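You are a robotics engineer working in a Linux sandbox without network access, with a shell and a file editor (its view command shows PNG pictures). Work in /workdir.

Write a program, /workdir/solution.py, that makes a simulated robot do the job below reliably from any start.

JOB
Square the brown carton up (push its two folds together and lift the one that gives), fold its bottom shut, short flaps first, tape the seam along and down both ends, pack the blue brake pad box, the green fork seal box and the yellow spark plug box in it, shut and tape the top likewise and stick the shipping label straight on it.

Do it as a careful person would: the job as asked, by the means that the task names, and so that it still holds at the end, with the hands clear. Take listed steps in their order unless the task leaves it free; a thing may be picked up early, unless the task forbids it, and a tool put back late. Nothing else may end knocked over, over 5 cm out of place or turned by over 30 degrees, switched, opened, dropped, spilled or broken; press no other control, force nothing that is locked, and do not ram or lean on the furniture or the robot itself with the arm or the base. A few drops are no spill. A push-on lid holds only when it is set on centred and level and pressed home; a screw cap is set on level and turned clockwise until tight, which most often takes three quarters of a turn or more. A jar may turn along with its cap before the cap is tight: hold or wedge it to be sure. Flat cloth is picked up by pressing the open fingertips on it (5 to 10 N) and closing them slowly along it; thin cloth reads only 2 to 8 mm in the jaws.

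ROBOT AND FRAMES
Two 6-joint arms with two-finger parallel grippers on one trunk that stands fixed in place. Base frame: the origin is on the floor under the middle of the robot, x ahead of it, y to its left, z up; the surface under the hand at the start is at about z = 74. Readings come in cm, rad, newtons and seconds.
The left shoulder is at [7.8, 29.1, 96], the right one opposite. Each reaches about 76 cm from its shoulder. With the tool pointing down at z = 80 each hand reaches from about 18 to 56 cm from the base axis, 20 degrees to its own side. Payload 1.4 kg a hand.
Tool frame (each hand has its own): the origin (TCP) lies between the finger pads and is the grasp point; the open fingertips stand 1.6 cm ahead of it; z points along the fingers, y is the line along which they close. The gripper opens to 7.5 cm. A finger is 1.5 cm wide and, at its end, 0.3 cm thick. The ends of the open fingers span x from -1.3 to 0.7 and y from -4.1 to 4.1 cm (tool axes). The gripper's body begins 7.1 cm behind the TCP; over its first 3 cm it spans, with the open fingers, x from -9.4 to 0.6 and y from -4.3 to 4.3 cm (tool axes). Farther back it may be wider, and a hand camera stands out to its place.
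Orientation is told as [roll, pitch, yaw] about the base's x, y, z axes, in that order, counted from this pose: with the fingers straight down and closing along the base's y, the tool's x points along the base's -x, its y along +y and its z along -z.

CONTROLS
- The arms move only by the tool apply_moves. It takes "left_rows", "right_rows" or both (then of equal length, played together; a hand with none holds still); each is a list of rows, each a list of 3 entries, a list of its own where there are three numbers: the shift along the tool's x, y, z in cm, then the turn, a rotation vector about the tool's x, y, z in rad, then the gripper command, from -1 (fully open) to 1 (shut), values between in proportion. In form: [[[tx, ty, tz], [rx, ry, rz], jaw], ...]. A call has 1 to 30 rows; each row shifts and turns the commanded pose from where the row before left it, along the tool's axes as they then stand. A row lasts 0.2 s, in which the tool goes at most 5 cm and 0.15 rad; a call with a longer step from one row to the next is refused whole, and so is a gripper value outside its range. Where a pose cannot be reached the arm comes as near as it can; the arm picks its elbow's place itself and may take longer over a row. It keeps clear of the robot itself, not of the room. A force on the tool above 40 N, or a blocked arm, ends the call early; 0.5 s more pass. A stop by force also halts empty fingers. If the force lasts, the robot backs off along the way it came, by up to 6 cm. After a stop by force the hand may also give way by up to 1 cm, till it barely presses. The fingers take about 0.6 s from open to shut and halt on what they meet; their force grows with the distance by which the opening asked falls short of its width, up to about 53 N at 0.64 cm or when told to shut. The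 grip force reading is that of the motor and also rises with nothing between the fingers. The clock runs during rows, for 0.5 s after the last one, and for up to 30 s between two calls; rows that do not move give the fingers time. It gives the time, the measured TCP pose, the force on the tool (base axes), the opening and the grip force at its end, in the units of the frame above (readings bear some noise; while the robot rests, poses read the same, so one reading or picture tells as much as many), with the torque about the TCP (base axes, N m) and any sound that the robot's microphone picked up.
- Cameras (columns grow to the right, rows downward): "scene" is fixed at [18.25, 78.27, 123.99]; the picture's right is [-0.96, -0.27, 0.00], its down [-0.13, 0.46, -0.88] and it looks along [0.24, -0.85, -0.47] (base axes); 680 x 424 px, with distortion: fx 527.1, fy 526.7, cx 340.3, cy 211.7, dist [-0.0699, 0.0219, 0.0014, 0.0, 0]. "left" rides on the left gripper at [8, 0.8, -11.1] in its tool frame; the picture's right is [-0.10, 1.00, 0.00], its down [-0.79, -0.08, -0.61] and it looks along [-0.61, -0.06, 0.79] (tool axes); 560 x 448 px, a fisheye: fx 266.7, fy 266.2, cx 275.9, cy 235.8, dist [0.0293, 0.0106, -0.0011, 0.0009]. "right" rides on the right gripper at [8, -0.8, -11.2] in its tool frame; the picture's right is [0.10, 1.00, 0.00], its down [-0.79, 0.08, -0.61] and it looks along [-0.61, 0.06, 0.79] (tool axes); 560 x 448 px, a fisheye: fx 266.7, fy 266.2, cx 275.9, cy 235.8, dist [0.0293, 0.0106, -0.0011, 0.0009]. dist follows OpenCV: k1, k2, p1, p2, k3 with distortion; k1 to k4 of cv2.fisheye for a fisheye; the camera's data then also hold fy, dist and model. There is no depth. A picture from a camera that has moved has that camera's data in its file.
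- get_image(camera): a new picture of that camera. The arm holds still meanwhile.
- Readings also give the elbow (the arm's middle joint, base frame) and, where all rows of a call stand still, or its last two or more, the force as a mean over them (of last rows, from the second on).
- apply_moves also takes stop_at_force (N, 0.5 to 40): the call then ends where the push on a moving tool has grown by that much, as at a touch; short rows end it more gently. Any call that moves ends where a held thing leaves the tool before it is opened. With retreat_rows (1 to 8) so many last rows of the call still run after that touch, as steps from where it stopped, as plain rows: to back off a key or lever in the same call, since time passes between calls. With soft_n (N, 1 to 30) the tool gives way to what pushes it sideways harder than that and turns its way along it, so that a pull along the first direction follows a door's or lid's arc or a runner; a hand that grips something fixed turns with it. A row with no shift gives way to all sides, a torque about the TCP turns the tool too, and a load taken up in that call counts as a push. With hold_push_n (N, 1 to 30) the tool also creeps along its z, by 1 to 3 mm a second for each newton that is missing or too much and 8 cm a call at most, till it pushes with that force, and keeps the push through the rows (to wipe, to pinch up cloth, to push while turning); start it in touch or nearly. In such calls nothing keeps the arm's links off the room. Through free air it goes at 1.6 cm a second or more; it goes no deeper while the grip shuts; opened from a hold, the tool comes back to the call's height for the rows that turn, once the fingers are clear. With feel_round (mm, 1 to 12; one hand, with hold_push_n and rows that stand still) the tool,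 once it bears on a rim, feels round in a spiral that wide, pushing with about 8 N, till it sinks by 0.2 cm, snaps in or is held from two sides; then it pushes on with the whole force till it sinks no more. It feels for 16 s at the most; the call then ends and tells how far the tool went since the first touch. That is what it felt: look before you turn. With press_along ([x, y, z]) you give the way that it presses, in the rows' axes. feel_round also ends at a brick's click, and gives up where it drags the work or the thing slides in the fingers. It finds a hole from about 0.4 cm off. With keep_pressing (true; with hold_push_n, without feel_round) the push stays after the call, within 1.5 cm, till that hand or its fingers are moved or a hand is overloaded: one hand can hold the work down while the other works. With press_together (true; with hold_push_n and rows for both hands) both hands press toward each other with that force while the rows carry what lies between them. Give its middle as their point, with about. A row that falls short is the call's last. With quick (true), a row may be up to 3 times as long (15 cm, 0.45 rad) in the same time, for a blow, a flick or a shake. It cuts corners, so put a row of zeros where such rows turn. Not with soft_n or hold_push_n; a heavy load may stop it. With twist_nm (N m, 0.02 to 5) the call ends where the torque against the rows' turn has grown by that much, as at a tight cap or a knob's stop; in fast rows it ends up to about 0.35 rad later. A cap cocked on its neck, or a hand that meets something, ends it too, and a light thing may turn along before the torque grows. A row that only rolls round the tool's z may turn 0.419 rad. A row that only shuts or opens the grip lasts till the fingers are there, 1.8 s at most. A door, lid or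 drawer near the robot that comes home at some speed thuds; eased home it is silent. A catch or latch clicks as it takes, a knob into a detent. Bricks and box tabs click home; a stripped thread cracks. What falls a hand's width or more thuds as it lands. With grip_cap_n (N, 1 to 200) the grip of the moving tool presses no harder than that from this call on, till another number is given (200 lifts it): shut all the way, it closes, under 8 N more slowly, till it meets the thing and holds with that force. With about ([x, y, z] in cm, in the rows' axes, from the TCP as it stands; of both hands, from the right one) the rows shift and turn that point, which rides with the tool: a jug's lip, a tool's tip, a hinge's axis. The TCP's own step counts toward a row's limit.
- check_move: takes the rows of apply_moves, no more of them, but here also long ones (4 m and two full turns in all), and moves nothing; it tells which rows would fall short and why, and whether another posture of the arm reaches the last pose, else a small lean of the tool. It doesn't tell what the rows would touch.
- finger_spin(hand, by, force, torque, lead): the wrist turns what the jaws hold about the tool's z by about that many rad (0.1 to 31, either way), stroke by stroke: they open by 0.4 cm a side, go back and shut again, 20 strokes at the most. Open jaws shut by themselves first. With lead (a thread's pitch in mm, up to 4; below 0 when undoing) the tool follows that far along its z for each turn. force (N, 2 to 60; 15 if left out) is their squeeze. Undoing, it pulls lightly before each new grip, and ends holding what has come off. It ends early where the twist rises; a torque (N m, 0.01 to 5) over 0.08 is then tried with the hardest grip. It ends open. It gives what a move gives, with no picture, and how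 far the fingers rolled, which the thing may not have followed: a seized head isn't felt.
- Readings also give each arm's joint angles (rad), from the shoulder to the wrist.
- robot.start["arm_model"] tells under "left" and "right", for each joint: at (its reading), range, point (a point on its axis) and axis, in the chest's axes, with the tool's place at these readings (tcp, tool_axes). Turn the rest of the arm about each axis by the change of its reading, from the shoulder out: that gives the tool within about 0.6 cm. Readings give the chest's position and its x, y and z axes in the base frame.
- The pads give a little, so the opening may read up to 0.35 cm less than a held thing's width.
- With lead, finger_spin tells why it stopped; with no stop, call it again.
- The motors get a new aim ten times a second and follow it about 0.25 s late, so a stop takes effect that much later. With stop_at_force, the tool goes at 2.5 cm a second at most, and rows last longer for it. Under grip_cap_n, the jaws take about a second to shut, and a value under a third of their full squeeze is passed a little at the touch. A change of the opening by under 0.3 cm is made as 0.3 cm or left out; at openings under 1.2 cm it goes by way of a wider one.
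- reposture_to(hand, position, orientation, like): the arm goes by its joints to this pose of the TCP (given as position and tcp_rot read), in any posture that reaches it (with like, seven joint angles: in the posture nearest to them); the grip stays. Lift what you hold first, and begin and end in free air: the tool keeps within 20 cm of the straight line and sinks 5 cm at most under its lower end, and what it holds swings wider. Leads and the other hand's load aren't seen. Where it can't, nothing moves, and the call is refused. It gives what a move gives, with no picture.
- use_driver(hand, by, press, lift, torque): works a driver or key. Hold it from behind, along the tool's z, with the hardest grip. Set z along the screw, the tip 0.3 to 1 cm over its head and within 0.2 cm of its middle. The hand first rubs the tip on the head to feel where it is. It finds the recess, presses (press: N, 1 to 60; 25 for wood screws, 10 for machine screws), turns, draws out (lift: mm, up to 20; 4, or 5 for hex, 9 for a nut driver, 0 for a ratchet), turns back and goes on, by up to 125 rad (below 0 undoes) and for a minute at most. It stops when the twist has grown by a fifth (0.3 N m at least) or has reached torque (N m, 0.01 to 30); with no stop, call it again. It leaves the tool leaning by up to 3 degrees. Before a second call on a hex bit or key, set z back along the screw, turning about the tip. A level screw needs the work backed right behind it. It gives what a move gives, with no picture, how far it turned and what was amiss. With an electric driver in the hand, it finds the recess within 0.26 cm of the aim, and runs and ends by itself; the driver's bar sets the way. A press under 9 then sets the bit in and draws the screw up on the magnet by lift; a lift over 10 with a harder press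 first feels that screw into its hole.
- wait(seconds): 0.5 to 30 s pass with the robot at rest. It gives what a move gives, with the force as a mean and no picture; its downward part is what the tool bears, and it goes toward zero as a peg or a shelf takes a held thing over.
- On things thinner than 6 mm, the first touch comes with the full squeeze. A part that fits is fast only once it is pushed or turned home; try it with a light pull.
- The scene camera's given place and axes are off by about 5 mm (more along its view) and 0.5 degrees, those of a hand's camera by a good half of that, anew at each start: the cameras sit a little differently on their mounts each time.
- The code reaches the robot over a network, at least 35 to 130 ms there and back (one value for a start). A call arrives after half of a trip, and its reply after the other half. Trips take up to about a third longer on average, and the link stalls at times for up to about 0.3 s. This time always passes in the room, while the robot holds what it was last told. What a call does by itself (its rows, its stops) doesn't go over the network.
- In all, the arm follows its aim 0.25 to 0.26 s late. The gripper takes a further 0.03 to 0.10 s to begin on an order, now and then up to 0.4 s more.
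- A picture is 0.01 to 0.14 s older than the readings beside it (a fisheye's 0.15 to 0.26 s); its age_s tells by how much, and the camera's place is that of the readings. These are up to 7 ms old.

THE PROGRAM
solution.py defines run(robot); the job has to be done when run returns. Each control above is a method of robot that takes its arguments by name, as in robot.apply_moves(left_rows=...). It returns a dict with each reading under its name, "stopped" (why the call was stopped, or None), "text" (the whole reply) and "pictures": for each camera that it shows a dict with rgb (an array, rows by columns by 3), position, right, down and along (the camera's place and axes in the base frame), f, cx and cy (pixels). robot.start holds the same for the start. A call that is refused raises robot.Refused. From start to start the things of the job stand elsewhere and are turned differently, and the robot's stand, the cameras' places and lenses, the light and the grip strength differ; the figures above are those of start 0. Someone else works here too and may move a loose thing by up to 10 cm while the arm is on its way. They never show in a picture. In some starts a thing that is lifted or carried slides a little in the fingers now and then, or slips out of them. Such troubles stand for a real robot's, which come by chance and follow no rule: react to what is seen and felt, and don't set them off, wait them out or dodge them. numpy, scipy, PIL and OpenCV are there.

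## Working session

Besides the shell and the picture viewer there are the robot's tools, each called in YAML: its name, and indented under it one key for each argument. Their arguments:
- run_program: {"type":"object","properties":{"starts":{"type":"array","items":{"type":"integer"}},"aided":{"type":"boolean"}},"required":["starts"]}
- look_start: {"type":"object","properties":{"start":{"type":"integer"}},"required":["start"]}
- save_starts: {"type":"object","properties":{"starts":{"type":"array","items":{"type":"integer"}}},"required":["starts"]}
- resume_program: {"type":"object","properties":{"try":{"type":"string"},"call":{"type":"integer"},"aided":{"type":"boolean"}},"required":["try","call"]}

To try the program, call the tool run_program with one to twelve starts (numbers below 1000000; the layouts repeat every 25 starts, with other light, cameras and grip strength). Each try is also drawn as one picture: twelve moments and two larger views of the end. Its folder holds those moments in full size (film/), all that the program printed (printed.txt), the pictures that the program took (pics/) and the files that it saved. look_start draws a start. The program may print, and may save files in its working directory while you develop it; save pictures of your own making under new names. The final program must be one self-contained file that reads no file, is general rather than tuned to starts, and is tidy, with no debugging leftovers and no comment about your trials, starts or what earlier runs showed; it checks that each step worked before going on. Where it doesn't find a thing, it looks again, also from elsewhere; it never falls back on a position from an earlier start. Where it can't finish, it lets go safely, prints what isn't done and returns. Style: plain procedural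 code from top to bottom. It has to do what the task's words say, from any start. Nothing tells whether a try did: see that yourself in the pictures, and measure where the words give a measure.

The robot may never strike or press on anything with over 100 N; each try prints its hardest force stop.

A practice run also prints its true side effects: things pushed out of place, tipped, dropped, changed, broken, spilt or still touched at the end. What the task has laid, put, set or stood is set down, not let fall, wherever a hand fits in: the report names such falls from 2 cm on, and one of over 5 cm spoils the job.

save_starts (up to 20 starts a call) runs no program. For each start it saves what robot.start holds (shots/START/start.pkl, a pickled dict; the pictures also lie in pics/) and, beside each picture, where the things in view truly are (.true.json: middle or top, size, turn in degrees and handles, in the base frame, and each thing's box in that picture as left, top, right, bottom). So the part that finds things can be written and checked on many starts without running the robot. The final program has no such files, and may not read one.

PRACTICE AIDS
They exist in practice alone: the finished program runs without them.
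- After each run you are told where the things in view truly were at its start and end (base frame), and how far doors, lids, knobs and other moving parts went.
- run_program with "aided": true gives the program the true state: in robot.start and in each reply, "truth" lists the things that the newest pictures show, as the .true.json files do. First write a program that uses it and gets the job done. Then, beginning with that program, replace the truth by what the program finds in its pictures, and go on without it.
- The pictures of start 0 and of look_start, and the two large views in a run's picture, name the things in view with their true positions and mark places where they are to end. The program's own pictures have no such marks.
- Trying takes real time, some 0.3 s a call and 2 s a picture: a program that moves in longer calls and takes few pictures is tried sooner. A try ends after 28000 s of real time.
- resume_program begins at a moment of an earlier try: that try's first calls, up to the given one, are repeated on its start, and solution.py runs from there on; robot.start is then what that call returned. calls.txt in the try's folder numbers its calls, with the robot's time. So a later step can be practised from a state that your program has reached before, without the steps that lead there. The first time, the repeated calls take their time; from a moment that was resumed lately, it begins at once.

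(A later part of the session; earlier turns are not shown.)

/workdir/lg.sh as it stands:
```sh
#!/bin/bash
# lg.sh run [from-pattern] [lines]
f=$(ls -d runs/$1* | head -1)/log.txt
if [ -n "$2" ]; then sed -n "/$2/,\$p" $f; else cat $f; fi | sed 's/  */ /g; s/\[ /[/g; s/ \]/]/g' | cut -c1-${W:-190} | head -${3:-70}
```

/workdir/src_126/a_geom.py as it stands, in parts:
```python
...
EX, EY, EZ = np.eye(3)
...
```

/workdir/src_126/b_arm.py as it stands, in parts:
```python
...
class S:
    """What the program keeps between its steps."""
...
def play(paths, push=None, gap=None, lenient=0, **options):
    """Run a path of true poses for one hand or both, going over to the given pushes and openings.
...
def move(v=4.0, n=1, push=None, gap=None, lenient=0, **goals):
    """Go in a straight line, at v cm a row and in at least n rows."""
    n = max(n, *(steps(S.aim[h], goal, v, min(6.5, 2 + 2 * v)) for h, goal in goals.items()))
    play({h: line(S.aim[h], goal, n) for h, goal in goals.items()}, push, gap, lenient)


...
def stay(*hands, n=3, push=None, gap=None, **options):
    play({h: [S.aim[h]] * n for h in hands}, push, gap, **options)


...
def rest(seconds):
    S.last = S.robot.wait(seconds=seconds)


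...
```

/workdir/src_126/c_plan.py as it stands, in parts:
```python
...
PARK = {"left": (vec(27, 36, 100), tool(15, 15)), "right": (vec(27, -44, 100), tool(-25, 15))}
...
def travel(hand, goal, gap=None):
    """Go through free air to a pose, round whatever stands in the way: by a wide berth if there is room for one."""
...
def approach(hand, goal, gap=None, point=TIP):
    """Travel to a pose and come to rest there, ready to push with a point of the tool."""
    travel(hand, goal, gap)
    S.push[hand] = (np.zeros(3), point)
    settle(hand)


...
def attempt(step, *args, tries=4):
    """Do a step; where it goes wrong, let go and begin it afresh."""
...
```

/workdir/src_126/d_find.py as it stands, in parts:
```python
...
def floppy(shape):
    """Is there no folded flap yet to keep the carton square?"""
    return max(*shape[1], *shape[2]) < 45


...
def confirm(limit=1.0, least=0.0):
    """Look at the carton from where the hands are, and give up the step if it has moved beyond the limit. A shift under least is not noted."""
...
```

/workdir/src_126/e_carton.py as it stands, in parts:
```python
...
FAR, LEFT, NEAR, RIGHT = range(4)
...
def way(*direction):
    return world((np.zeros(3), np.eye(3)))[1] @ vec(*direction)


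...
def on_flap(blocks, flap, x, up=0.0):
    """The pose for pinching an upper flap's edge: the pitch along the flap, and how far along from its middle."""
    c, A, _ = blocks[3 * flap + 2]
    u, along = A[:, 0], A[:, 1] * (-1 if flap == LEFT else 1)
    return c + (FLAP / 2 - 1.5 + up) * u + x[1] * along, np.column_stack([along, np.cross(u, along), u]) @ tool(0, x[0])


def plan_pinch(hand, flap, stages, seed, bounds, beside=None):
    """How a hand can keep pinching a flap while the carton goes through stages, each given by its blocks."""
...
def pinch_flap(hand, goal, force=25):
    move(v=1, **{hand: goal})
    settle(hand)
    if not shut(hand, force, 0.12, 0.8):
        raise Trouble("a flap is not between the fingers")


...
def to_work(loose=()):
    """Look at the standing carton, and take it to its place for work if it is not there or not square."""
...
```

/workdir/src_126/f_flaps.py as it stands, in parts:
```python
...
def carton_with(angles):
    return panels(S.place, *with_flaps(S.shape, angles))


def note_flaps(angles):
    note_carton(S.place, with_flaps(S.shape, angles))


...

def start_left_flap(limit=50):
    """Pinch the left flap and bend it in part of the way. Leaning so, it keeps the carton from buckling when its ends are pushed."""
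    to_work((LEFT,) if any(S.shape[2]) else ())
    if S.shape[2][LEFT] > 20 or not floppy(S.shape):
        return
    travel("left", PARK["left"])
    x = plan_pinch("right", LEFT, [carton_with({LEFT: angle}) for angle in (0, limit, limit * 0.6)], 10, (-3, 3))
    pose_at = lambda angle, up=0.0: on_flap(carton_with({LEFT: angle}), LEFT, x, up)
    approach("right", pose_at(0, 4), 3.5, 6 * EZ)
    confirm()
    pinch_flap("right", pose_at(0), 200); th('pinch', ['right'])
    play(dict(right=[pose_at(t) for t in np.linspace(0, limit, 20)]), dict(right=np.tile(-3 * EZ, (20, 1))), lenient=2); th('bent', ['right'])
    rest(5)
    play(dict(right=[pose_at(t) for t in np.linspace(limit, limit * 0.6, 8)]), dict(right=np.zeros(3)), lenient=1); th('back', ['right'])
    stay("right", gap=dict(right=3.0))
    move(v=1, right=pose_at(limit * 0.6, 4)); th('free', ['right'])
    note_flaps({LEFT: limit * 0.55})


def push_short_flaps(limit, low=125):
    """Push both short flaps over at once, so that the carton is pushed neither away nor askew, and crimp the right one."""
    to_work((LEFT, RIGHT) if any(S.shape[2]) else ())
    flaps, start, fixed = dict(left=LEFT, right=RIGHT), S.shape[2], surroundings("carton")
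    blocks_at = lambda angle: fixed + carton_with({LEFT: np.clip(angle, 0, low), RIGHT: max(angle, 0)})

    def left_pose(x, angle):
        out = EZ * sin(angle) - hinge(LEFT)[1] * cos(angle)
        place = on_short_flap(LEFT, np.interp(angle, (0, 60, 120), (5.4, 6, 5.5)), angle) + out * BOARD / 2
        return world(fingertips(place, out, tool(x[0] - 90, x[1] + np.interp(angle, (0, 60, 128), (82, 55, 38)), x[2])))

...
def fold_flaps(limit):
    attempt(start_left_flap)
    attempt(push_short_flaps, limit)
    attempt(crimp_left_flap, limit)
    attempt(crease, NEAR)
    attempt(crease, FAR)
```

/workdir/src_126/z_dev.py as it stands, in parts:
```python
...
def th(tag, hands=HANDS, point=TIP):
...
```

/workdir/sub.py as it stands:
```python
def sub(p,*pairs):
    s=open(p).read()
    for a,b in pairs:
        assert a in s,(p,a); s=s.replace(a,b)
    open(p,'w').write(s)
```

```bash
cd /workdir && W=220 ./lg.sh 126_start325 "== start_left" 50
```

```text
== start_left_flap
carton [0.08 0. 0. 93.66] [0.86 0.92 0.83] [0.97 0.98 0.99] err [-0.64 0.18 0.] spread 0.10 sq 87.3
decide pinch a flap [50.13 -6.84] 1.0
decide pinch a flap [30.33 2.99] 1.0
carton [-0.17 0.1 -0.12 92.25] [0.9 0.76 0.84] [0.99 0.99 0.98] err [-0.81 0.28 0.] spread 0.10 sq 87.3
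pinch #211 [37.1, -18.2, 86.6] -88.0 90 fb=-1 ft=1 lw=88 L[35.9 -12.8 97.] e[-0. -0.3 0.1] F[0 1 4] g0.3 d1.2/1 R[48.7 -28.9 95.9] e[0.2 0.1 -0.1] F[4 0 1] g0.3 d0.8/2
over #212 [40.0, -27.5, 87.4] -56.0 91 fb=-1 ft=1 lw=90 L[36.4 -22.9 97.8] e[-0.2 0. 0.2] F[0 0 1] g0.3 d1.1/1 R[55.6 -29.8 96.5] e[-0.1 0.1 -0.2] F[2 0 2] g0.3 d0.4/2
set #215 [40.3, -27.6, 87.4] -55.0 90 ft=1 lw=90 L[36.6 -23. 97.7] e[0. -0.1 0.2] F[-2 5 -1] g0.3 d0.9/2 R[55.8 -29.8 96.6] e[0.1 0. -0.1] F[0 1 -2] g0.3 d2.6/5
down #216 [40.3, -27.8, 86.8] -56.0 90 ft=1 lw=90 L[36.6 -23.2 97.2] e[-0. -0.3 0.3] F[0 -1 2] g0.3 d1.1/1 R[55.7 -30. 96.1] e[0.1 -0.1 0.] F[5 1 1] g0.3 d1.5/3
free #218 [40.3, -27.9, 86.6] -55.0 90 ft=1 lw=90 L[36.5 -23.2 101.2] e[-0. -0.3 0.4] F[-3 6 -2] g3.0 d1.4/2 R[56.1 -30.3 100.6] e[0.4 -0.4 0.6] F[-5 1 -2] g3.0 d0.8/2
carton [0.11 -0.23 0.31 90.45] [0.95 0.71 0.84] [0.98 0.99 0.99] err [-0.54 0.29 0.] spread 0.09 sq 89.5
decide pinch a flap [23.67 -1.17] 0.84
carton [-0.19 -0.08 0.04 90.72] [0.92 0.89 0.78] [0.97 0.98] err [-0.73 0.22 0.] spread 0.08 sq 89.5
pinch #233 [40.4, -28.0, 86.6] -55.0 90 ft=1 lw=89 R[39.3 -14.4 95.9] e[0.1 -0. 0.] F[2 0 0] g0.2 d0.5/1
bent #234 [40.7, -28.2, 86.6] -55.0 90 lb=48 bt=1 ft=1 lw=90 R[41.5 -17.5 94.3] e[0.3 -0.2 0.1] F[-4 1 4] g0.2 d1.6/2
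back #236 [40.5, -28.0, 86.7] -55.0 90 lb=30 bt=1 ft=2 lw=90 R[40.6 -16.3 95.3] e[0.2 0. 0.] F[4 0 1] g0.2 d0.4/1
free #238 [40.5, -28.0, 86.6] -55.0 90 lb=26 bt=1 ft=2 lw=90 R[41.8 -18. 98.5] e[0.2 -0.1 -0.3] F[-3 1 -2] g3.0 d0.1/1
== push_short_flaps 152
carton [0.41 0.14 0.72 90.83 27.34 9.56] [0.94 0.55 0.71] [0.99 0.99 1.] err [-0.52 0.41 0.] spread 0.11 sq 89.5
plan fold a short flap 1.0 -15:[9, -5, 60] 30:[9, -5, 60] 50:[9, -5, 60] 70:[9, -5, 60] 100:[9, -5, 60] 125:[9, -5, 60]
plan fold a short flap 0.87 -15:[17, 15] 40:[17, 8] 65:[16, 8] 90:[14, 9] 123:[11, 10] 152:[11, 10]
carton [0.31 0.12 -0.14 90.48] [0.93 0.77 0.56] [0.98 1. 0.97] err [-0.69 0.21 0.] spread 0.10 sq 89.5
a0 #254 [40.9, -27.7, 86.6] -55.0 90 lb=28 rb=32 bt=4 ft=-2 lw=90 L[39.5 -17.7 96.9] e[0. -0.2 0.3] F[-2 3 1] g0.0 d1.6/3 R[49.2 -31.6 97.5] e[-1.3 2.1 0.6] F[-1 1 9] g1.5 d2.9/5
a12 #255 [40.8, -27.9, 86.6] -55.0 90 lb=37 rb=19 bt=2 lw=89 L[39.9 -18.4 96.4] e[-0.1 -0.2 0.1] F[-3 4 0] g0.0 d1.9/3 R[49. -32.4 95.8] e[-1.1 0.7 -0.8] F[0 -1 2] g2.2 d1.6/3
a30 #256 [40.9, -28.1, 86.6] -55.0 90 lb=49 rb=20 bt=2 lw=89 L[40.6 -19.4 95.6] e[-0.2 -0.2 0.1] F[-3 5 1] g0.0 d2.6/4 R[48.7 -32.5 94.1] e[-0.9 0.2 -1.6] F[-1 -2 2] g3.8 d2.4/5
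a52 #257 [41.1, -28.3, 86.6] -54.0 90 lb=62 rb=14 bt=2 lw=89 L[41.2 -20.3 94.4] e[-0.2 -0.2 0.4] F[-4 5 3] g0.0 d3.6/6 R[48.8 -32.5 92.2] e[-0.7 -0.3 -1.8] F[0 -2 3] g5.7 d2.0/3
a75 #258 [41.1, -28.3, 86.6] -54.0 90 lb=79 rb=14 bt=2 lw=89 L[41.6 -20.8 92.8] e[-0.1 -0.5 0.5] F[-3 4 3] g0.0 d4.5/8 R[48.5 -32.1 91.7] e[-1.4 0.3 -0.1] F[-6 1 5] g6.9 d2.3/2
a90 #259 [41.2, -28.3, 86.6] -54.0 90 lb=91 rb=15 bt=2 lw=89 L[41.7 -20.9 91.7] e[0. -0.6 0.5] F[-2 2 2] g0.0 d4.8/8 R[48.8 -32.3 90.] e[-1.1 0.1 -0.5] F[1 0 8] g7.2 d2.3/1
a125 #260 [41.2, -28.3, 86.6] -54.0 90 lb=120 rb=15 bt=2 lw=89 L[41.2 -20.3 89.] e[0.1 -0.7 0.4] F[-2 1 1] g0.0 d4.9/9 R[48.8 -32.3 90.] e[-1.1 0.1 -0.5] F[-1 0 9] g7.2 d2.3/1
k106 #261 [41.2, -28.3, 86.6] -54.0 90 lb=124 rb=19 bt=2 lw=89 L[41.1 -20. 88.7] e[0. -0.5 0.1] F[-2 2 0] g0.0 d4.5/8 R[48.7 -32.1 89.8] e[-1.1 0.2 0.5] F[2 1 14] g6.9 d3.1/1
k123 #262 [41.2, -28.2, 86.6] -54.0 90 lb=127 rb=19 bt=2 ft=-1 lw=89 L[41. -19.9 88.6] e[-0.1 -0.4 -0.] F[-2 1 1] g0.0 d4.3/8 R[48.8 -32.3 89.5] e[-1.1 0.2 1.9] F[-7 2 12] g6.4 d4.3/2
k135 #263 [40.9, -27.7, 86.6] -54.0 90 lb=128 rb=20 bt=2 ft=-1 lw=88 L[40.8 -19.6 88.3] e[-0.2 -0.1 -0.3] F[-2 2 2] g0.0 d3.9/7 R[49.4 -32.7 89.4] e[-0.6 0. 1.6] F[-4 2 10] g3.9 d3.3/2
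k152 #264 [40.6, -27.7, 86.6] -54.0 90 lb=132 rb=14 bt=1 lw=87 L[40.5 -19.3 88.1] e[-0.5 0.2 -0.5] F[-2 2 1] g0.0 d3.5/6 R[49.6 -33.2 89.5] e[-0.8 0.1 1.6] F[-5 1 8] g3.4 d3.3/2
free #269 [40.1, -27.5, 86.6] -54.0 90 bb=-1 lb=80 rb=14 bt=1 lw=87 L[40.5 -18.9 95.8] e[-0. -0.1 -0.1] F[3 -3 0] g0.0 d1.4/2 R[50.2 -32.3 94.5] e[0.2 0.1 -0.3] F[-5 0 -1] g6.9 d0.4/1
carton [-0.64 -0.32 0.83 92.18 72.5 92.] [0.94 0.52 0.84] [0.99 0.99 0.98] err [-0.7 0.29 0.] spread 0.10 sq 87.3
== crimp_left_flap 152
carton [0.09 -0.02 0.22 92.55] [0.93 0.51 0.91] [0.99 0.99 1.] err [-0.62 0.26 0.] spread 0.11 sq 87.3
plan fold a short flap 0.98 90:[10, 9] 123:[10, 9] 152:[10, 12]
carton [-0.17 0.11 -0.19 92.16] [0.93 0.76 0.62] [0.99 0.97] err [-0.79 0.38 0.] spread 0.11 sq 87.3
a90 #290 [40.3, -27.9, 86.6] -54.0 90 bb=-1 lb=94 rb=10 bt=1 lw=87 L[27.6 36.2 98.4] e[-0. 0. -0.1] F[2 0 1] g7.5 d0.6/1 R[37.5 -17.6 90.7] e[-0.3 -0.2 -0.1] F[1 0 2] g7.2 d1.2/1
k106 #291 [40.2, -27.9, 86.6] -54.0 90 bb=-1 lb=108 rb=10 bt=1 lw=87 L[27.6 36.2 98.4] e[-0. 0. -0.1] F[1 -1 0] g7.5 d0.6/1 R[37.6 -17.6 89.4] e[-0.4 -0. 0.1] F[0 0 3] g6.9 d1.2/1
k123 #292 [40.1, -27.7, 86.6] -54.0 90 bb=-1 lb=122 rb=10 bt=1 lw=87 L[27.6 36.2 98.4] e[-0. 0. -0.1] F[1 0 1] g7.5 d0.6/1 R[37.6 -17.5 88.] e[-0.2 -0.1 0.2] F[-1 -2 4] g6.4 d1.4/1
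k135 #293 [40.1, -27.7, 86.6] -55.0 90 bb=-1 lb=134 rb=10 bt=1 lw=87 L[27.6 36.2 98.4] e[-0. 0. -0.1] F[2 0 0] g7.5 d0.6/1 R[37.5 -17.3 87.9] e[-0.1 -0.1 0.1] F[1 0 2] g3.8 d1.2/1
 !! 294 ['0.6/1', '1.0/2'] stopped in row 4 (right hand): the held thing left the tool; the commanded pose is now the measured one
regain left True 0.0/0
regain right True 0.1/0
k152 #297 [39.9, -27.6, 86.6] -55.0 90 bb=-1 lb=154 rb=10 bt=1 lw=87 L[27.6 36.2 98.5] e[0. -0. 0.] F[-2 1 -1] g7.5 d0.4/1 R[36.9 -16.5 87.7] e[-0.4 0.1 -0.2] F[-2 0 0] g2.0 d0.8/2
free #301 [39.9, -27.4, 86.6] -55.0 90 bb=-1 lb=108 rb=10 bt=1 lw=87 L[27.7 36.1 98.7] e[0.1 -0. 0.1] F[0 0 -2] g7.5 d0.3/1 R[38. -17.3 94.8] e[0.1 0.1 -0.] F[0 1 -1] g7.2 d1.1/1
== crease 2
carton [-0.04 0.17 -1.74 92.65 -1.2 -0.68] [0.94 0.55 0.77] [0.98 0.98 1.] err [-0.5 0.22 0.] spread 0.06 sq 87.3
```

```bash
cd /workdir && cat src/e_carton.py
```

```text
# ---------------------------------------------------------------- squaring the carton and turning it over

FAR, LEFT, NEAR, RIGHT = range(4)
STAND = (np.zeros(3), np.column_stack([EZ, EY, -EX]))
TOP = 5.3
STRAIGHT, SHUT = (0, 0, 0, 0), (90, 90, 90, 90)


def world(goal):
    """A pose given from the carton's middle, with z up and y toward its left end, in the robot's frame."""
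    G = rot(EZ, heading(S.place[1][:, 1]) - 90)
    return S.place[0] + G @ goal[0], G @ goal[1]


def way(*direction):
    return world((np.zeros(3), np.eye(3)))[1] @ vec(*direction)


def underside():
    """The axes of the lying carton on the bench under its front wall's middle."""
    return within(S.place, 0, cos(S.shape[0]) * WIDE / 2, -sin(S.shape[0]) * WIDE / 2 - BOARD), S.place[1]


def fetch_flat():
    """Slide the flat carton to its place, with a fingertip of each hand on top of it."""
    start, end = lying(*underside()[0][:2], heading(S.place[1][:, 0]), 2), lying(*S.spot["flat"], 2)
    fixed, routes = surroundings("carton", "table"), {}
    for hand in HANDS:
        def pose_at(hand, x, t, up=0.0):
            place = within(between(start, end, t), -4, 8 * side_of(hand), 0.6 + up)
            return fingertips(place, EZ, tool(heading(place - (6, 30 * side_of(hand), 0)), x[0]))

        x = decide("slide the carton", lambda x: (ease(hand, pose_at(hand, x, t, up), fixed, 0, touching=True) for t in (0, 1) for up in (0, 7)), (25,), (12,))
        routes[hand] = functools.partial(pose_at, hand, x)
    high = 2 + WIDE * sin(S.shape[0])
    make_room("left", routes["left"](0, high))
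    for hand in HANDS:
        approach(hand, routes[hand](0, high), 0)
    move(v=0.3, **{h: routes[h](0) for h in HANDS}, lenient=1)
    stay(*HANDS, push={h: -4 * EZ for h in HANDS}, lenient=1); th('on')
    play({h: [routes[h](t) for t in np.linspace(0, 1, 2 + steps(start, end, 0.6, 2))] for h in HANDS}, lenient=2); th('fetched')
    note_carton(end, (2, STRAIGHT, STRAIGHT))
    move(v=1, **{h: routes[h](1, high) for h in HANDS}, push={h: np.zeros(3) for h in HANDS})


def square_up(gaps):
    """Push the two folds together, lift the right one as it gives, and bend the walls on past square so that they stay so.
    One right finger stands on the bench; the next of the gaps sets how high on the fold the other bears."""
    survey(squares=range(2, 136, 12))
    if 74 < S.shape[0] < 106:
        return
    if S.shape[0] < 20 and norm(underside()[0][:2] - S.spot["flat"][:2]) + 0.3 * abs(wrap(heading(S.place[1][:, 0]) - S.spot["flat"][2])) > 3.5:
        fetch_flat()
        survey(squares=range(2, 136, 12))
    start, gap = max(2.0, S.shape[0]), next(gaps)
    on = lambda point, R, tip: at(within(underside(), *point), underside()[1] @ R, tip)
    fixed = surroundings("carton", "table")
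    near = np.interp(norm(within(underside(), 0, -26, 0)[:2] - (6, -30)), (45, 50), (2.5, 4))

    def left_pose(x, y=11.1, up=0.0):
        R = tool(0, x[0], min(x[2], 15), -x[1])
        return on((-near, y, up - 0.6 * R[2, 1]), R, vec(0.6, -0.3, 1.6))

    def right_pose(x, angle, out=0.0, up=0.0):
        R = tool(np.clip(x[1], -30, 0), x[0], -15, 30)
        return on((-near, -11.1 - out - WIDE * cos(angle), (gap + 0.6) * R[2, 1] + up + WIDE * (sin(angle) - sin(2))), R, vec(0.6, gap / 2 + 0.3, 1.6))

    def nest_pose(x, angle, r=15.2, slid=0.0):
        Q = rot(EX, min(x[1], 90 - angle / 2))
        ridge = vec(1.5 - near, -11 - slid - r * cos(angle), 0.5 + r * sin(angle))
        return on(ridge - Q @ EZ * (0.1 + 1.5 / math.tan(rad(angle / 2))), Q @ tool(0, x[0]), vec(0.6, 0, 1.6))

    slid_to = lambda slid, angle: lying(*within(underside(), 0, -slid, 0)[:2], heading(underside()[1][:, 0]), angle)
    room = lambda slid: clearance(filled([corners(b) for b in panels(slid_to(slid, 135), 135)[3:6]], 1.5), fixed).min()
    slid = next((d for d in range(12) if room(d) > 1.8), 12)
    free = lambda hand, gap, *goals: (ease(hand, goal, fixed, gap, touching=True) for goal in goals)
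    try:
        xl = decide("hold the left fold", lambda x: (e + 0.5 for e in free("left", 0, left_pose(x, 12), left_pose(x, 12, 5))), (18, 33, 15), (12, 4, 6))
        xs = decide("slide the carton", lambda x: free("left", 0, left_pose(x, 11 - slid, 1), left_pose(x, 11 - slid, 5)), xl, (15, 10, 6))
        xr = decide("lift the right fold", lambda x: free("right", gap, right_pose(x, start), right_pose(x, start, 1, 3), right_pose(x, 62)), (18, 0), (10, 10))
        xn = decide("bend the walls", lambda x: free("right", 4, nest_pose(x, 68), nest_pose(x, 72, 15.2, slid), nest_pose(x, 80, 19, slid)), (28, 50), (10, 4))
    except Trouble:
        S.spot["flat"] = S.spot["flat"] + np.clip(vec(47, -22, 0) - S.spot["flat"], -4, 4)
        fetch_flat()
        raise
    nest = functools.partial(nest_pose, xn)
    pushes = lambda left, right: dict(left=underside()[1] @ left, right=underside()[1] @ right)
    span = lambda: norm(where("left") - where("right"))

    def lift(a, b, force):
        f = force * unit(vec(0, LONG + WIDE * cos(b), -WIDE * sin(b) * (b > 10))) + 0.5 * EZ
        play(dict(left=[left_pose(xl)], right=[right_pose(xr, t) for t in np.linspace(a, b, 7)[1:]]), pushes((0, -f[1], -5), f)); th('a%d' % b)
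        if miss("right") @ underside()[1][:, 1] > 3.7 or abs(miss("left")[1]) > 2.5:
            raise Trouble("a finger slipped off the carton's fold")

    make_room("left", left_pose(xl, 12, 5))
    approach("left", left_pose(xl, 12, 4), 0)
    approach("right", right_pose(xr, start, 1, 3), gap)
    confirm()
    flat = start < 5
    move(v=1, left=left_pose(xl, 12, 1.2), right=right_pose(xr, start, 1, 1.2))
    settle(*HANDS)
    move(v=0.25, left=left_pose(xl, 12, -0.5), right=right_pose(xr, start, 1, -0.5 * flat), lenient=1)
    move(n=6, left=left_pose(xl), right=right_pose(xr, start), push=pushes((0, -5, -4), (0, 5, -2.5 * flat)), lenient=1); th('in')
    if miss("left")[2] > 0.6:
        raise Trouble("a finger does not come down beside the carton's fold")
    if flat:
        move(n=4, left=left_pose(xl), right=right_pose(xr, start), push=pushes((0, -11, -5), (0, 11, -1))); th('F')
        wide = span()
        lift(start, 6, 17)
        lift(6, 10, 20)
        lift(10, 26, 15)
        log('span', wide - span())
        if wide - span() < 0.4:
            lift(26, start, 8)
            raise Trouble("the carton's fold does not give")
    for a, b in itertools.pairwise(sorted(t for t in {26 if flat else start, 34, 48, 62} if t >= start)):
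        lift(a, b, np.interp(b, (34, 48, 62), (12, 9, 6)))
    move(n=8, right=nest(68), gap=dict(right=4.2), push=dict(right=underside()[1] @ (0, 6, -0.5))); th('nest')
    if miss("right") @ underside()[1][:, 1] < -2.2:
        raise Trouble("the fingers do not get astride the carton's fold")
    move(n=4, left=left_pose(xl, 11.0, 1), right=nest(72), gap=dict(right=3), push=pushes((0, -2, 0), (0, 1.5, -4))); th('up')
    if slid:
        shares = np.linspace(0, 1, slid + 3)
        play(dict(left=[left_pose(xl + t * (xs - xl), 11 - t * slid, 1) for t in shares], right=[nest(72, slid=t * slid) for t in shares]),
             pushes((0, -4.5, 0), (0, 0.5, -4))); th('slid')

    def sweep(a, b, force):
        f = force * vec(0, cos(b), -sin(b)) + 1.5 * vec(0, sin(b), cos(b))
        play(dict(right=[nest(t, slid=slid) for t in np.linspace(a, b, int((b - a) / 3) + 2)[1:]]), dict(right=underside()[1] @ f)); th('a%d' % b, ['right'])

    sweep(72, 78, 8)
    move(n=3, left=left_pose(xs, 14 - slid, 5), push=dict(left=np.zeros(3)))
    S.room["carton"] = panels(slid_to(slid, 90), 90)
    travel("left", PARK["left"])
    sweep(78, 95, 8)
    sweep(95, 118, 7)
    angle = 118
    while angle < 138 and where("right", vec(0, 0, 1.0))[2] > TABLE + 11.6:
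        sweep(angle, angle + 4, 6)
        angle += 4
    rest(8); th('held')
    play(dict(right=[nest(t, 15.2 + 0.06 * (angle - t), slid) for t in np.linspace(angle, 80, 18)]), dict(right=np.zeros(3)))
    move(v=2, right=nest(80, 19, slid)); th('free')
    note_carton(slid_to(slid, 86), (86, STRAIGHT, STRAIGHT))
    survey(squares=range(2, 136, 12))
    if not 74 < S.shape[0] < 106:
        raise Trouble("the carton does not stay square")


def free_place(x, y, yaw, deep):
    """x, y and heading of the carton at a place or to its right, clear of the tray and the feeder."""
    things = S.room["tray"] + S.room["feeder"] + S.room["label"]
    room = lambda y: clearance(filled([corners((vec(x, y, TABLE), rot(EZ, yaw), vec(11.4, deep / 2, 1)))], 1.5), things).min()
    return vec(x, next((y - d for d in range(14) if room(y - d) > 2.5), y - 14), yaw)


def stood(spot, tipped=0):
    """The carton's pose at x, y and heading, tipped by an angle about its length, away from the robot."""
    along = S.place[1][:, 1]
    return resting((vec(*spot[:2], 0), rot(EZ, spot[2] - heading(along)) @ rot(along, tipped) @ S.place[1]), S.shape)


def shift_carton(end, force=8.0):
    """Clamp the carton's end walls between the hands and take it to another pose.
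    It is clamped over its middle as it is to stand, so that its own weight turns it the same way as the hands do."""
    shape, up = S.shape, end[1].T @ EZ
    blocks = panels((np.zeros(3), np.eye(3)), *shape)
    middle = np.average([c for c, _, _ in blocks], axis=0, weights=[s[0] * s[1] for _, _, s in blocks])
    pivot = np.clip(middle + up * 5, -vec(3.6, 0, 5), vec(3.6, 0, 5)) * (1, 0, 1)
    turns = int(abs(S.place[1][2] @ up) < 0.7)
    n = max(4, steps(S.place, end, 1.2, 6))

    def stages():
        """The carton's poses: it is lifted to clear the bench as it turns, and sinks only at the last."""
        places = [shifted(resting(between(S.place, end, t), shape), EZ) for t in np.linspace(0, 1, n + 1)]
        heights = [within(place, *pivot)[2] for place in places]
        return [S.place] + [shifted(place, vec(-4 * turns * k / n, 0, max(heights[:k + 2]) - heights[k])) for k, place in enumerate(places)] + [end]

    places = stages()
    normal = lambda hand, k: places[k][1][:, 1] * side_of(hand)

    def pose_at(hand, x, k, rolled, off=0.0):
        s, out = side_of(hand), normal(hand, k)
        R = tool(heading(s * out) - 90, x[0] - x[1] * rolled, x[2], -s * x[3])
        return fingertips(within(places[k], *pivot) + out * (LONG / 2 + BOARD + off - pivot[2] / math.tan(rad(shape[0])) * s), out, R, OPEN)

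    routes, fixed = {}, surroundings("carton")
    for hand in HANDS:
        def judge(x):
            yield (x[1] - 40) / 35 if turns else 2 - abs(x[1]) / 8
            for k, rolled, off in ((-1, 1, 3), (0, 0, 3), (-2, 1, 0), (0, 0, 0), (-1, 0.2, 3), (n // 2, 0.3, 0), (-2, 0.2, 0)):
                yield ease(hand, pose_at(hand, x, k, rolled, off), fixed + panels(places[k], *shape), OPEN, touching=True)
        routes[hand] = functools.partial(pose_at, hand, decide("clamp the carton", judge, (68, 75, 0, 25) if turns else (35, 0, 0, 25), (15, 20, 15, 10)))
    force = min(norm(bearable(h, routes[h](k, -k), -force * normal(h, k))) for h in HANDS for k in (0, -1))
    squeeze = lambda k, f: {h: -f * normal(h, k) + 0.5 * EZ * (k not in (0, -1)) for h in HANDS}
    both = lambda *where: {h: routes[h](*where) for h in HANDS}
    make_room("left", routes["left"](0, 0, 3))
    for hand in HANDS:
        approach(hand, routes[hand](0, 0, 3), OPEN, foremost(normal(hand, 0), routes[hand](0, 0)[1], OPEN))
    confirm()
    places = stages()
    move(v=1, **both(0, 0, 0.6))
    settle(*HANDS)
    move(v=0.3, n=4, **both(0, 0), push=squeeze(0, force), lenient=2); th('clamp'); log('force', force)
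    play({h: line(routes[h](0, 0), routes[h](1, 0), 2) + [routes[h](k + 1, 0.6 * k / n) for k in range(1, n + 1)] for h in HANDS},
         squeeze(-2, force), lenient=2); th('over')
    note_carton(end, shape)
    rolled = 0.6
    for _ in range(3 * turns):
        rest(1)
        wanted = np.clip(rolled - find_swing(places[-2], within(places[-2], *pivot)) / 65, 0.2, 1)
        if abs(wanted - rolled) < 0.1:
            break
        play({h: [routes[h](-2, t) for t in np.linspace(rolled, wanted, 9)[1:]] for h in HANDS}, lenient=2); th('turned')
        rolled = wanted
    move(v=0.5, **both(-1, rolled), push=squeeze(-1, force), lenient=2); th('down')
    move(n=4, **both(-1, rolled, 0.4), push=squeeze(-1, 0))
    move(v=1, **both(-1, rolled, 3)); th('free')


def tip_over(wanted):
    """Give the carton a quarter turn, which leaves its x pointing as wanted: up (1), down (-1) or level (0)."""
    if abs(S.place[1][2, 0] - wanted) > 0.5:
        before = S.place
        try:
            survey()
            shift_carton(stood(S.spot["turning"], 90))
            survey()
        except Trouble:
            let_go()
            if S.place is not before and abs(S.place[1][2, 0] - wanted) < 0.5:
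                note_carton(resting((S.place[0], rot(S.place[1][:, 1], -90) @ S.place[1]), S.shape), S.shape)
            raise


def stand_up():
    """Turn the lying carton onto the end that points away from the robot; from then on its x points up."""
    attempt(tip_over, -1)
    note_carton((S.place[0], S.place[1] @ rot(EY, 180)), (180 - S.shape[0], S.shape[2], S.shape[1]))


def on_flap(blocks, flap, x, up=0.0):
    """The pose for pinching an upper flap's edge: the pitch along the flap, and how far along from its middle."""
    c, A, _ = blocks[3 * flap + 2]
    u, along = A[:, 0], A[:, 1] * (-1 if flap == LEFT else 1)
    return c + (FLAP / 2 - 1.5 + up) * u + x[1] * along, np.column_stack([along, np.cross(u, along), u]) @ tool(0, x[0])


def plan_pinch(hand, flap, stages, seed, bounds, beside=None):
    """How a hand can keep pinching a flap while the carton goes through stages, each given by its blocks."""
    fixed = surroundings("carton")

    def judge(x):
        yield min(x[1] - min(bounds), max(bounds) - x[1]) / 2
        for blocks, up in [(stages[0], 4), (stages[-1], 4)] + [(blocks, 0) for blocks in stages]:
            yield ease(hand, on_flap(blocks, flap, x, up), fixed + blocks[:3 * flap + 2] + blocks[3 * flap + 3:], 3.0, beside and beside(blocks), True)

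    return decide("pinch a flap", judge, (seed, np.mean(bounds)), (25, 2))


def pinch_flap(hand, goal, force=25):
    move(v=1, **{hand: goal})
    settle(hand)
    if not shut(hand, force, 0.12, 0.8):
        raise Trouble("a flap is not between the fingers")


def carry_open(end):
    """Pinch the near and the right flap, and by them take the carton to another pose and square it."""
    def stage(t, lift=0.0):
        return panels(shifted(between(S.place, end, t), lift * EZ), S.shape[0] + t * (90 - S.shape[0]), *S.shape[1:])

    stages = [stage(t) for t in (0, 0.5, 1)]
    xl = plan_pinch("left", NEAR, stages, 35, (-9.5, -4))
    xr = plan_pinch("right", RIGHT, stages, 15, (0, 6.5), lambda blocks: figure("left", on_flap(blocks, NEAR, xl), 3.0))
    poses = lambda t, lift=0.0, up=0.0: dict(left=on_flap(stage(t, lift), NEAR, xl, up), right=on_flap(stage(t, lift), RIGHT, xr, up))
    make_room("left", poses(0, up=4)["left"])
    for hand in HANDS:
        approach(hand, poses(0, up=4)[hand], 3.5)
    confirm()
    for hand in HANDS:
        pinch_flap(hand, poses(0)[hand])
    th('pinch')
    path = [poses(0, 0.6)] + [poses(t, 1.2) for t in np.linspace(0, 1, 2 + steps(S.place, end, 0.8, 2.5))] + [poses(1, 0.7)]
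    play({hand: [both[hand] for both in path] for hand in HANDS}); th('over')
    settle(*HANDS); th('set')
    move(v=0.3, **poses(1)); th('down')
    stay(*HANDS, gap=dict(left=3.0, right=3.0))
    move(v=1, **poses(1, up=4)); th('free')
    note_carton(end, (90, *S.shape[1:]))


def to_work(loose=()):
    """Look at the standing carton, and take it to its place for work if it is not there or not square."""
    work = S.spot["work"]
    survey(loose)
    for _ in range(3):
        pinchable = abs(S.shape[2][NEAR]) < 20 and S.shape[2][RIGHT] < 30
        astray = norm(S.place[0][:2] - work[:2]) > 3 or abs(wrap(heading(S.place[1][:, 1]) - work[2])) > 9
        if not (astray or pinchable and floppy(S.shape) and abs(S.shape[0] - 90) > 3):
            return
        (carry_open if pinchable else shift_carton)(stood(work))
        survey(loose)
```

```bash
cd /workdir && cat src/d_find.py
```

```text
# ---------------------------------------------------------------- finding the gun, the boxes and the label

# The gun's axes: origin in its roller, x from the handle to the nose, y toward the roll, z along the roller.
GUN = [block((-15.7, -5.1), (0.6, 11.1), (-2.9, 2.9)), block((-6, 1.2), (-1.2, 3.5), (-2.9, 2.9)), block((-29.4, -15), (1.9, 4.5), (-1.6, 1.6))]
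HUB, GUN_HIGH = vec(-10.4, 5.85, 2.4), TABLE + 2.9
GUN_RED = [block((-29.3, -16.7), (2.15, 4.25), (-1.35, 1.35))] + [(HUB, rot(EZ, a), vec(3.7, 0.72, 0.05)) for a in np.arange(0, 180, 22.5)]
# Each box's hue, sizes and weight.
BOXES = {"blue": (133, vec(9.5, 5.0, 2.8), 1.7), "green": (-151, vec(7.5, 5.6, 2.6), 0.8), "yellow": (-85, vec(9.0, 2.6, 2.6), 0.6)}
TRAY_FLOOR, LABEL_HIGH, LABEL = TABLE + 0.4, TABLE + 7.5, vec(11.4, 7.6)


def refine(cams, fields, blocks, x, z, reaches=(12, 8, 5, 3, 3), step=0.8, hiding=()):
    """x, y and heading of a thing that stands level, and the best share of its outline that a picture shows there."""
    x, shares = fit(lambda x: (carried(upright(*x, z), blocks), cams), x, vec(*x), (1.5, 1.5, 8), fields, reaches, step, hiding)
    return x, shares.max()


def around(x, y, reach):
    return x - reach, x + reach, y - reach, y + reach


def mirrored(blocks, up):
    """The gun's blocks as it lies: the right way up (1) or overturned (-1)."""
    return carried((np.zeros(3), np.diag([1, up, up])), blocks)


def fit_gun(cam, x, up, reaches=(12, 8, 5, 3, 3)):
    return refine([cam], [hued(cam, RED, 17)], GUN_RED if up > 0 else mirrored(GUN_RED[:1], up), x, GUN_HIGH, reaches)


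def find_gun(cam, zone):
    """x, y and heading of the gun on the bench and which way up it lies, or None. Overturned, its plate hides the red hub."""
    red = hued(cam, RED, 17)
    (x, y, yaw), score = best_match([plan_view([cam], [red], TABLE + 3.8, zone)], lambda a, b: [rectangle(a, b, (13, 3), 1.5)], 9, range(0, 180, 5))

    def showing(x, field, part):
        px = project(cam, filled([corners(*carried(upright(*x, GUN_HIGH), [part]))], 1.0))
        return (sample(field, px) * sample(cam["free"], px)).sum() / (sample(cam["free"], px).sum() + 1)

    hub, roll = (HUB, np.eye(3), vec(2, 2, 0)), (HUB * (1, -1, -0.4), np.eye(3), vec(4.5, 4.5, 1.5))
    for up, field, part, least in ((1, red, hub, 0.7), (-1, cardboard(cam), roll, 0.12)):
        both = [vec(*within(upright(x, y, a, 0), 22.8, -3.2 * up, 0)[:2], a) for a in (yaw, yaw - 180)]
        found, share = fit_gun(cam, max(both, key=lambda x: showing(x, field, part)), up, (20, 12, 8, 5, 3, 3))
        log("gun", up, found, round(float(score), 2), round(float(share), 2), round(float(showing(found, field, part)), 2))
        if share > 0.45 and showing(found, field, part) > least and (up > 0 or score > 0.45 and showing(found, red, *mirrored([hub], -1)) < 0.5):
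            return found, up
    return None


def find_tray(cams, zone):
    """The block that the tray and the boxes in it take up."""
    X, Y, value, seen = plan_view(cams, [hued(cam, ORANGE, 12) for cam in cams], TABLE + 1.2, zone)
    count, parts, stats, _ = cv2.connectedComponentsWithStats(np.uint8(seen & (value > 0.5)))
    if count < 2 or stats[1:, 4].max() < 300:
        return None
    part = parts == 1 + stats[1:, 4].argmax()
    (x, y), size, yaw = cv2.minAreaRect(np.float32(np.column_stack([X[part], Y[part]])))
    log("tray", vec(x, y, yaw), vec(*size))
    return vec(x, y, TABLE + 0.7), rot(EZ, yaw), vec(size[0] / 2 + 0.25, size[1] / 2 + 0.25, 0.7)


def brightness(cam):
    """Each pixel's brightness beside the bench's."""
    light = cam["rgb"][..., 1].astype(np.float32)
    return light / np.percentile(light[(norm(cam["tint"], axis=2) < 0.15) & (cam["free"] > 0) & (light > 90)], 75)


def unlettered(field):
    return cv2.morphologyEx(np.float32(field), cv2.MORPH_CLOSE, np.ones((5, 5)))


def whiteness(cam):
    return np.clip((unlettered(brightness(cam) * (norm(cam["tint"], axis=2) < 0.25)) - 0.5) / 0.6, 0, 1)


def paint(cam, name):
    return unlettered(hued(cam, BOXES[name][0], 14 if name == "yellow" else 25))


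def find_box(cam, name, zone, floor=TRAY_FLOOR):
    """x, y and heading of a box and its sizes as it lies, or None. A third of its top is a white band."""
    own = paint(cam, name)
    white, found = whiteness(cam) * (1 - own), []
    for size in (BOXES[name][1], BOXES[name][1][[0, 2, 1]]):
        views = [plan_view([cam], [field], floor + size[2], zone, 0.25) for field in (own, white)]
        pattern = lambda a, b: [rectangle(a, b - size[1] * middle, size[:2] * (1, part), 0.6) for middle, part in ((1 / 6, 2 / 3), (-1 / 3, 1 / 3))]
        found.append((*best_match(views, pattern, 6, range(0, 360, 5)), size))
    x, score, size = max(found, key=lambda f: f[1])
    x, share = refine([cam], [white], [(-size[1] / 3 * EY, np.eye(3), size * (1 / 2, 1 / 6, 0.004))], x, floor + size[2], (7, 4, 3, 3), 0.4)
    log(name, x, size[1], [round(float(f[1]), 2) for f in found], round(float(share), 2))
    return (x, size) if share > 0.35 and score > 0.4 else None


def find_label(cams, zone):
    """x, y and heading of the label on its dark feeder (away from the end that overhangs), or None."""
    dark = [np.float32(np.clip((0.75 - brightness(cam)) / 0.12, 0, 1) * (norm(cam["tint"], axis=2) < 0.45)) for cam in cams]
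    white = [whiteness(cam) for cam in cams]
    pattern = lambda a, b: [rectangle(a, b, (10.4, 6.6), 0), 1.0 * (rectangle(a, b, (12.4, 8.6), 1.4) < 0) * (a > -2.8)]
    x, score = best_match([plan_view(cams, fields, LABEL_HIGH, zone) for fields in (white, dark)], pattern, 10, range(-60, 61, 4))
    x, share = refine(cams, white, [(np.zeros(3), np.eye(3), vec(*LABEL, 0.02) / 2)], x, LABEL_HIGH, (8, 5, 3, 3), 0.5)
    log("label", x, round(float(score), 2), round(float(share), 2))
    return x if share > 0.45 and score > 0.2 else None


# ---------------------------------------------------------------- finding the carton

def cardboard(cam):
    """1 where the picture shows the carton or tape."""
    a, b = cv2.GaussianBlur(cam["tint"], (0, 0), 1.0).transpose(2, 0, 1)
    hue, strength = np.degrees(np.arctan2(b, a)), np.hypot(a, b)
    ends = np.minimum(hue + 74, np.interp(strength, (0.45, 0.6), (-36, -46)) - hue)
    return np.float32(np.clip(ends / 8 + 0.5, 0, 1) * np.clip((strength - 0.1) / 0.2, 0, 1))


def note_carton(place, shape):
    S.place, S.shape, S.room["carton"] = place, shape, panels(place, *shape)


def with_flaps(shape, angles):
    return shape[0], shape[1], tuple(angles.get(k, a) for k, a in enumerate(shape[2]))


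def floppy(shape):
    """Is there no folded flap yet to keep the carton square?"""
    return max(*shape[1], *shape[2]) < 45


def sight_lines(cams, middle):
    """Where the pictures show cardboard, the blocks that may hide it, and for each picture some lines of sight near middle:
    their origin, their directions, whether they show cardboard (-1 to 1), and their weight."""
    fields, hiding, views = [cardboard(cam) for cam in cams], [b for name in ("feeder", "gun") for b in S.room.get(name, [])], []
    for cam, field in zip(cams, fields):
        v, u = 9 * np.array(np.nonzero(cam["free"][::9, ::9] > 0.5))
        dirs = rays(cam, np.column_stack([u, v]).astype(float))
        keep = np.isfinite(depth(cam["position"], dirs, [(middle, np.eye(3), vec(30, 34, 16))])) | (norm(cam["position"] - middle) < 45)
        keep &= np.isinf(depth(cam["position"], dirs, hiding))
        views.append((cam["position"], dirs[keep], 2 * field[v, u][keep] - 1, min(1.0, 100 / max(1, np.sum(field[v, u][keep])))))
    return fields, hiding, views


def covering(views, blocks):
    """For each picture, what the lines of sight that meet the blocks show, weighted."""
    return [weight * values[np.isfinite(depth(origin, dirs, blocks))] for origin, dirs, values, weight in views]


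def find_swing(place, pivot):
    """By how much the carton, hanging from a pivot, has swung about its length beyond the pose expected."""
    views = sight_lines([look(name) for name in S.cal], place[0])[2]
    worth = lambda x: sum(v.sum() for v in covering(views, panels(swung(place, pivot, place[1][:, 1], x[0]), x[1], *S.shape[1:])))
    x = vec(0, S.shape[0])
    for i, offsets in ((0, range(-80, 81, 8)), (1, range(-16, 17, 4) if floppy(S.shape) else ()), (0, range(-8, 9, 2))):
        x = max([x] + [x + d * np.eye(2)[i] for d in offsets], key=worth)
    log("swing", x)
    return x[0]


def find_carton(cams, place, shape, loose=(), squares=()):
    """The carton's pose and shape near the expected ones, and how well they fit (1: wholly).
    The upper flaps named in loose may stand at other angles, and the corner at any of the angles in squares."""
    fields, hiding, views = sight_lines(cams, place[0])

    def model(x):
        now = with_flaps((x[3], *shape[1:]), dict(zip(loose, x[4:])))
        return resting((place[0] + (x[0], x[1], 0), rot(EZ, x[2]) @ place[1]), now), now

    covered = lambda x: covering(views, panels(model(x)[0], *model(x)[1]))
    x = prior = vec(0, 0, 0, shape[0], *(shape[2][k] for k in loose))
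    if floppy(shape) and not squares and shape[0] > 45:
        squares = shape[0] + vec(-21, -14, -7, 0, 7, 14, 21)
    worth = lambda x: sum(v.sum() for v in covered(x)) - 0.15 * norm(x[:3] / (1, 1, 3)) - 0.06 * np.abs(x - prior)[4:].sum()
    for size in (4, 2, 1):
        flaps = [(i, [angle - x[i] for angle in (2, 50, 90) if abs(angle - x[i]) > 20]) for i in range(4, len(x))]
        for i, offsets in ((3, np.array(squares) - x[3]), (1, size * np.arange(-3, 4)), (0, size * np.arange(-3, 4)), (2, 2.5 * size * np.arange(-3, 4)), *flaps):
            x = max([x] + [x + d * np.eye(len(x))[i] for d in offsets], key=worth)
        for a, b in itertools.product((-1, 1), repeat=2) if floppy(shape) else ():
            x = max([x] + [np.r_[x[:2], x[2] + a * d, np.clip(x[3] + b * d, 2, 135), x[4:]] for d in (1.5 * size, 3 * size)], key=worth)

    def build(x):
        now, errors = model(x[:len(prior)]), x[len(prior):].reshape(-1, 3)
        return panels(now[0], *now[1]), [dict(cam, position=cam["position"] + e) for cam, e in zip(cams, errors)]

    start = np.r_[x, np.zeros(3 * len(cams))]
    spread = np.r_[1, 1, 3, 1.5, np.full(len(loose), 6), np.repeat([0.15 if cam["name"] == "scene" else 0.05 for cam in cams], 3)]
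    x, shares = fit(build, start, start, spread, fields, (18, 12, 7, 4, 3, 3), hiding=hiding)
    x = x[:len(prior)]
    inside = [np.mean(values > 0) for values in covered(x) if len(values) > 15]
    log("carton", x, shares, np.array(inside), *dev_carton(*model(x)))
    return *model(x), min(np.sort(shares)[-2:].mean() / 0.7, (np.mean(inside or [0]) - 0.6) / 0.3, 1.0)


def survey(loose=(), squares=()):
    """Look at the carton with the scene's camera and with each free hand, from elsewhere if need be.
    A loose left flap shows in outline only from the right."""
    free = empty_hands()
    for back, high, turned in ((26, 22, 0), (30, 28, 20), (22, 30, -15)):
        for hand in free:
            travel(hand, vantage(hand, corners(*S.room["carton"]), back, high, turned * side_of(hand) + 55 * (hand == "right" and LEFT in loose)), OPEN)
        stay(*HANDS, n=1)
        place, shape, quality = find_carton([look(name) for name in S.cal], S.place, S.shape, loose, squares)
        if quality > 0.6:
            return note_carton(place, shape)
    raise Trouble("the carton was not found")


def confirm(limit=1.0, least=0.0):
    """Look at the carton from where the hands are, and give up the step if it has moved beyond the limit. A shift under least is not noted."""
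    place, shape, quality = find_carton([look(name) for name in S.cal], S.place, S.shape)
    moved = norm(place[0] - S.place[0]) + 0.15 * norm(turn_of(place[1] @ S.place[1].T))
    if quality > 0.6 and moved > least:
        note_carton(place, shape)
        if moved > limit:
            raise Trouble("the carton has moved")
```

```bash
cd /workdir && cat > /tmp/e1.py <<'EOF'
from sub import sub
s=open('src/f_flaps.py').read()
a=s.index('def start_left_flap'); b=s.index('def push_short_flaps')
new='''def start_short_flaps(limit=50):
    """Pinch each short flap and bend it in part of the way. Leaning so, they keep the carton from buckling when its ends are pushed."""
    to_work()
    for flap in (LEFT, RIGHT):
        if floppy(S.shape) and S.shape[2][flap] < 20:
            travel("left", PARK["left"])
            x = plan_pinch("right", flap, [carton_with({flap: angle}) for angle in (0, limit, limit * 0.6)], 10, (-3, 3))
            pose_at = lambda angle, up=0.0: on_flap(carton_with({flap: angle}), flap, x, up)
            approach("right", pose_at(0, 4), 3.5, 6 * EZ)
            confirm()
            pinch_flap("right", pose_at(0), 200); th('pinch', ['right'])
            play(dict(right=[pose_at(t) for t in np.linspace(0, limit, 20)]), dict(right=np.tile(-3 * EZ, (20, 1))), lenient=2); th('bent', ['right'])
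            rest(5)
            play(dict(right=[pose_at(t) for t in np.linspace(limit, limit * 0.6, 8)]), dict(right=np.zeros(3)), lenient=1); th('back', ['right'])
            stay("right", gap=dict(right=3.0))
            move(v=1, right=pose_at(limit * 0.6, 4)); th('free', ['right'])
            note_flaps({flap: limit * 0.52})


'''
open('src/f_flaps.py','w').write(s[:a]+new+s[b:])
sub('src/f_flaps.py',
 ('to_work((LEFT, RIGHT) if any(S.shape[2]) else ())','to_work((LEFT, RIGHT) if max(S.shape[2]) > 30 else ())'),
 ('attempt(start_left_flap)','attempt(start_short_flaps)'))
EOF
python3 /tmp/e1.py; cat dev/p1.py; cat go.sh; grep -n "start_left_flap" -r src dev *.py *.sh | head; ./go.sh 126_start328:stand folded
```

```text
NAMES = 'ready square stand folded taped upright blue green yellow topfolded toptaped label home'.split()


def run(robot):
    todo = dict(zip(NAMES, [s for _, s in JOB] + [tidy_up])); names = NAMES
    if 'CHECKPOINT' in globals():
        restore(robot); S.spot.setdefault('corner', S.spot['flat'] - (15, 63, 0)); names = names[names.index(FROM) + 1:]
    else:
        begin(Counter(robot))
    for name in names:
        try:
            todo[name]()
        except Trouble as t:
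            log('FAILED', name, t); print('FAILED', name, t); return
        checkpoint(name)
        if name == globals().get('STOP'): return
#!/bin/bash
# go.sh [run/ck_name.pkl | -] [stop] [extra dev files]
ck=$1; stop=$2; shift 2
if [ "$ck" = "-" ]; then ./mk.sh dev/p1.py "$@"; else f=$(ls runs/${ck%%:*}*/ck_${ck##*:}.pkl | head -1); ./mk.sh -c $f dev/p1.py "$@"; echo "FROM = '${ck##*:}'" >> solution.py; dirname $f; fi
echo "STOP = '$stop'" >> solution.py
solution.py:1623:def start_left_flap(limit=50):
solution.py:1741:    attempt(start_left_flap)
resume at call 180
runs/126_start328
```

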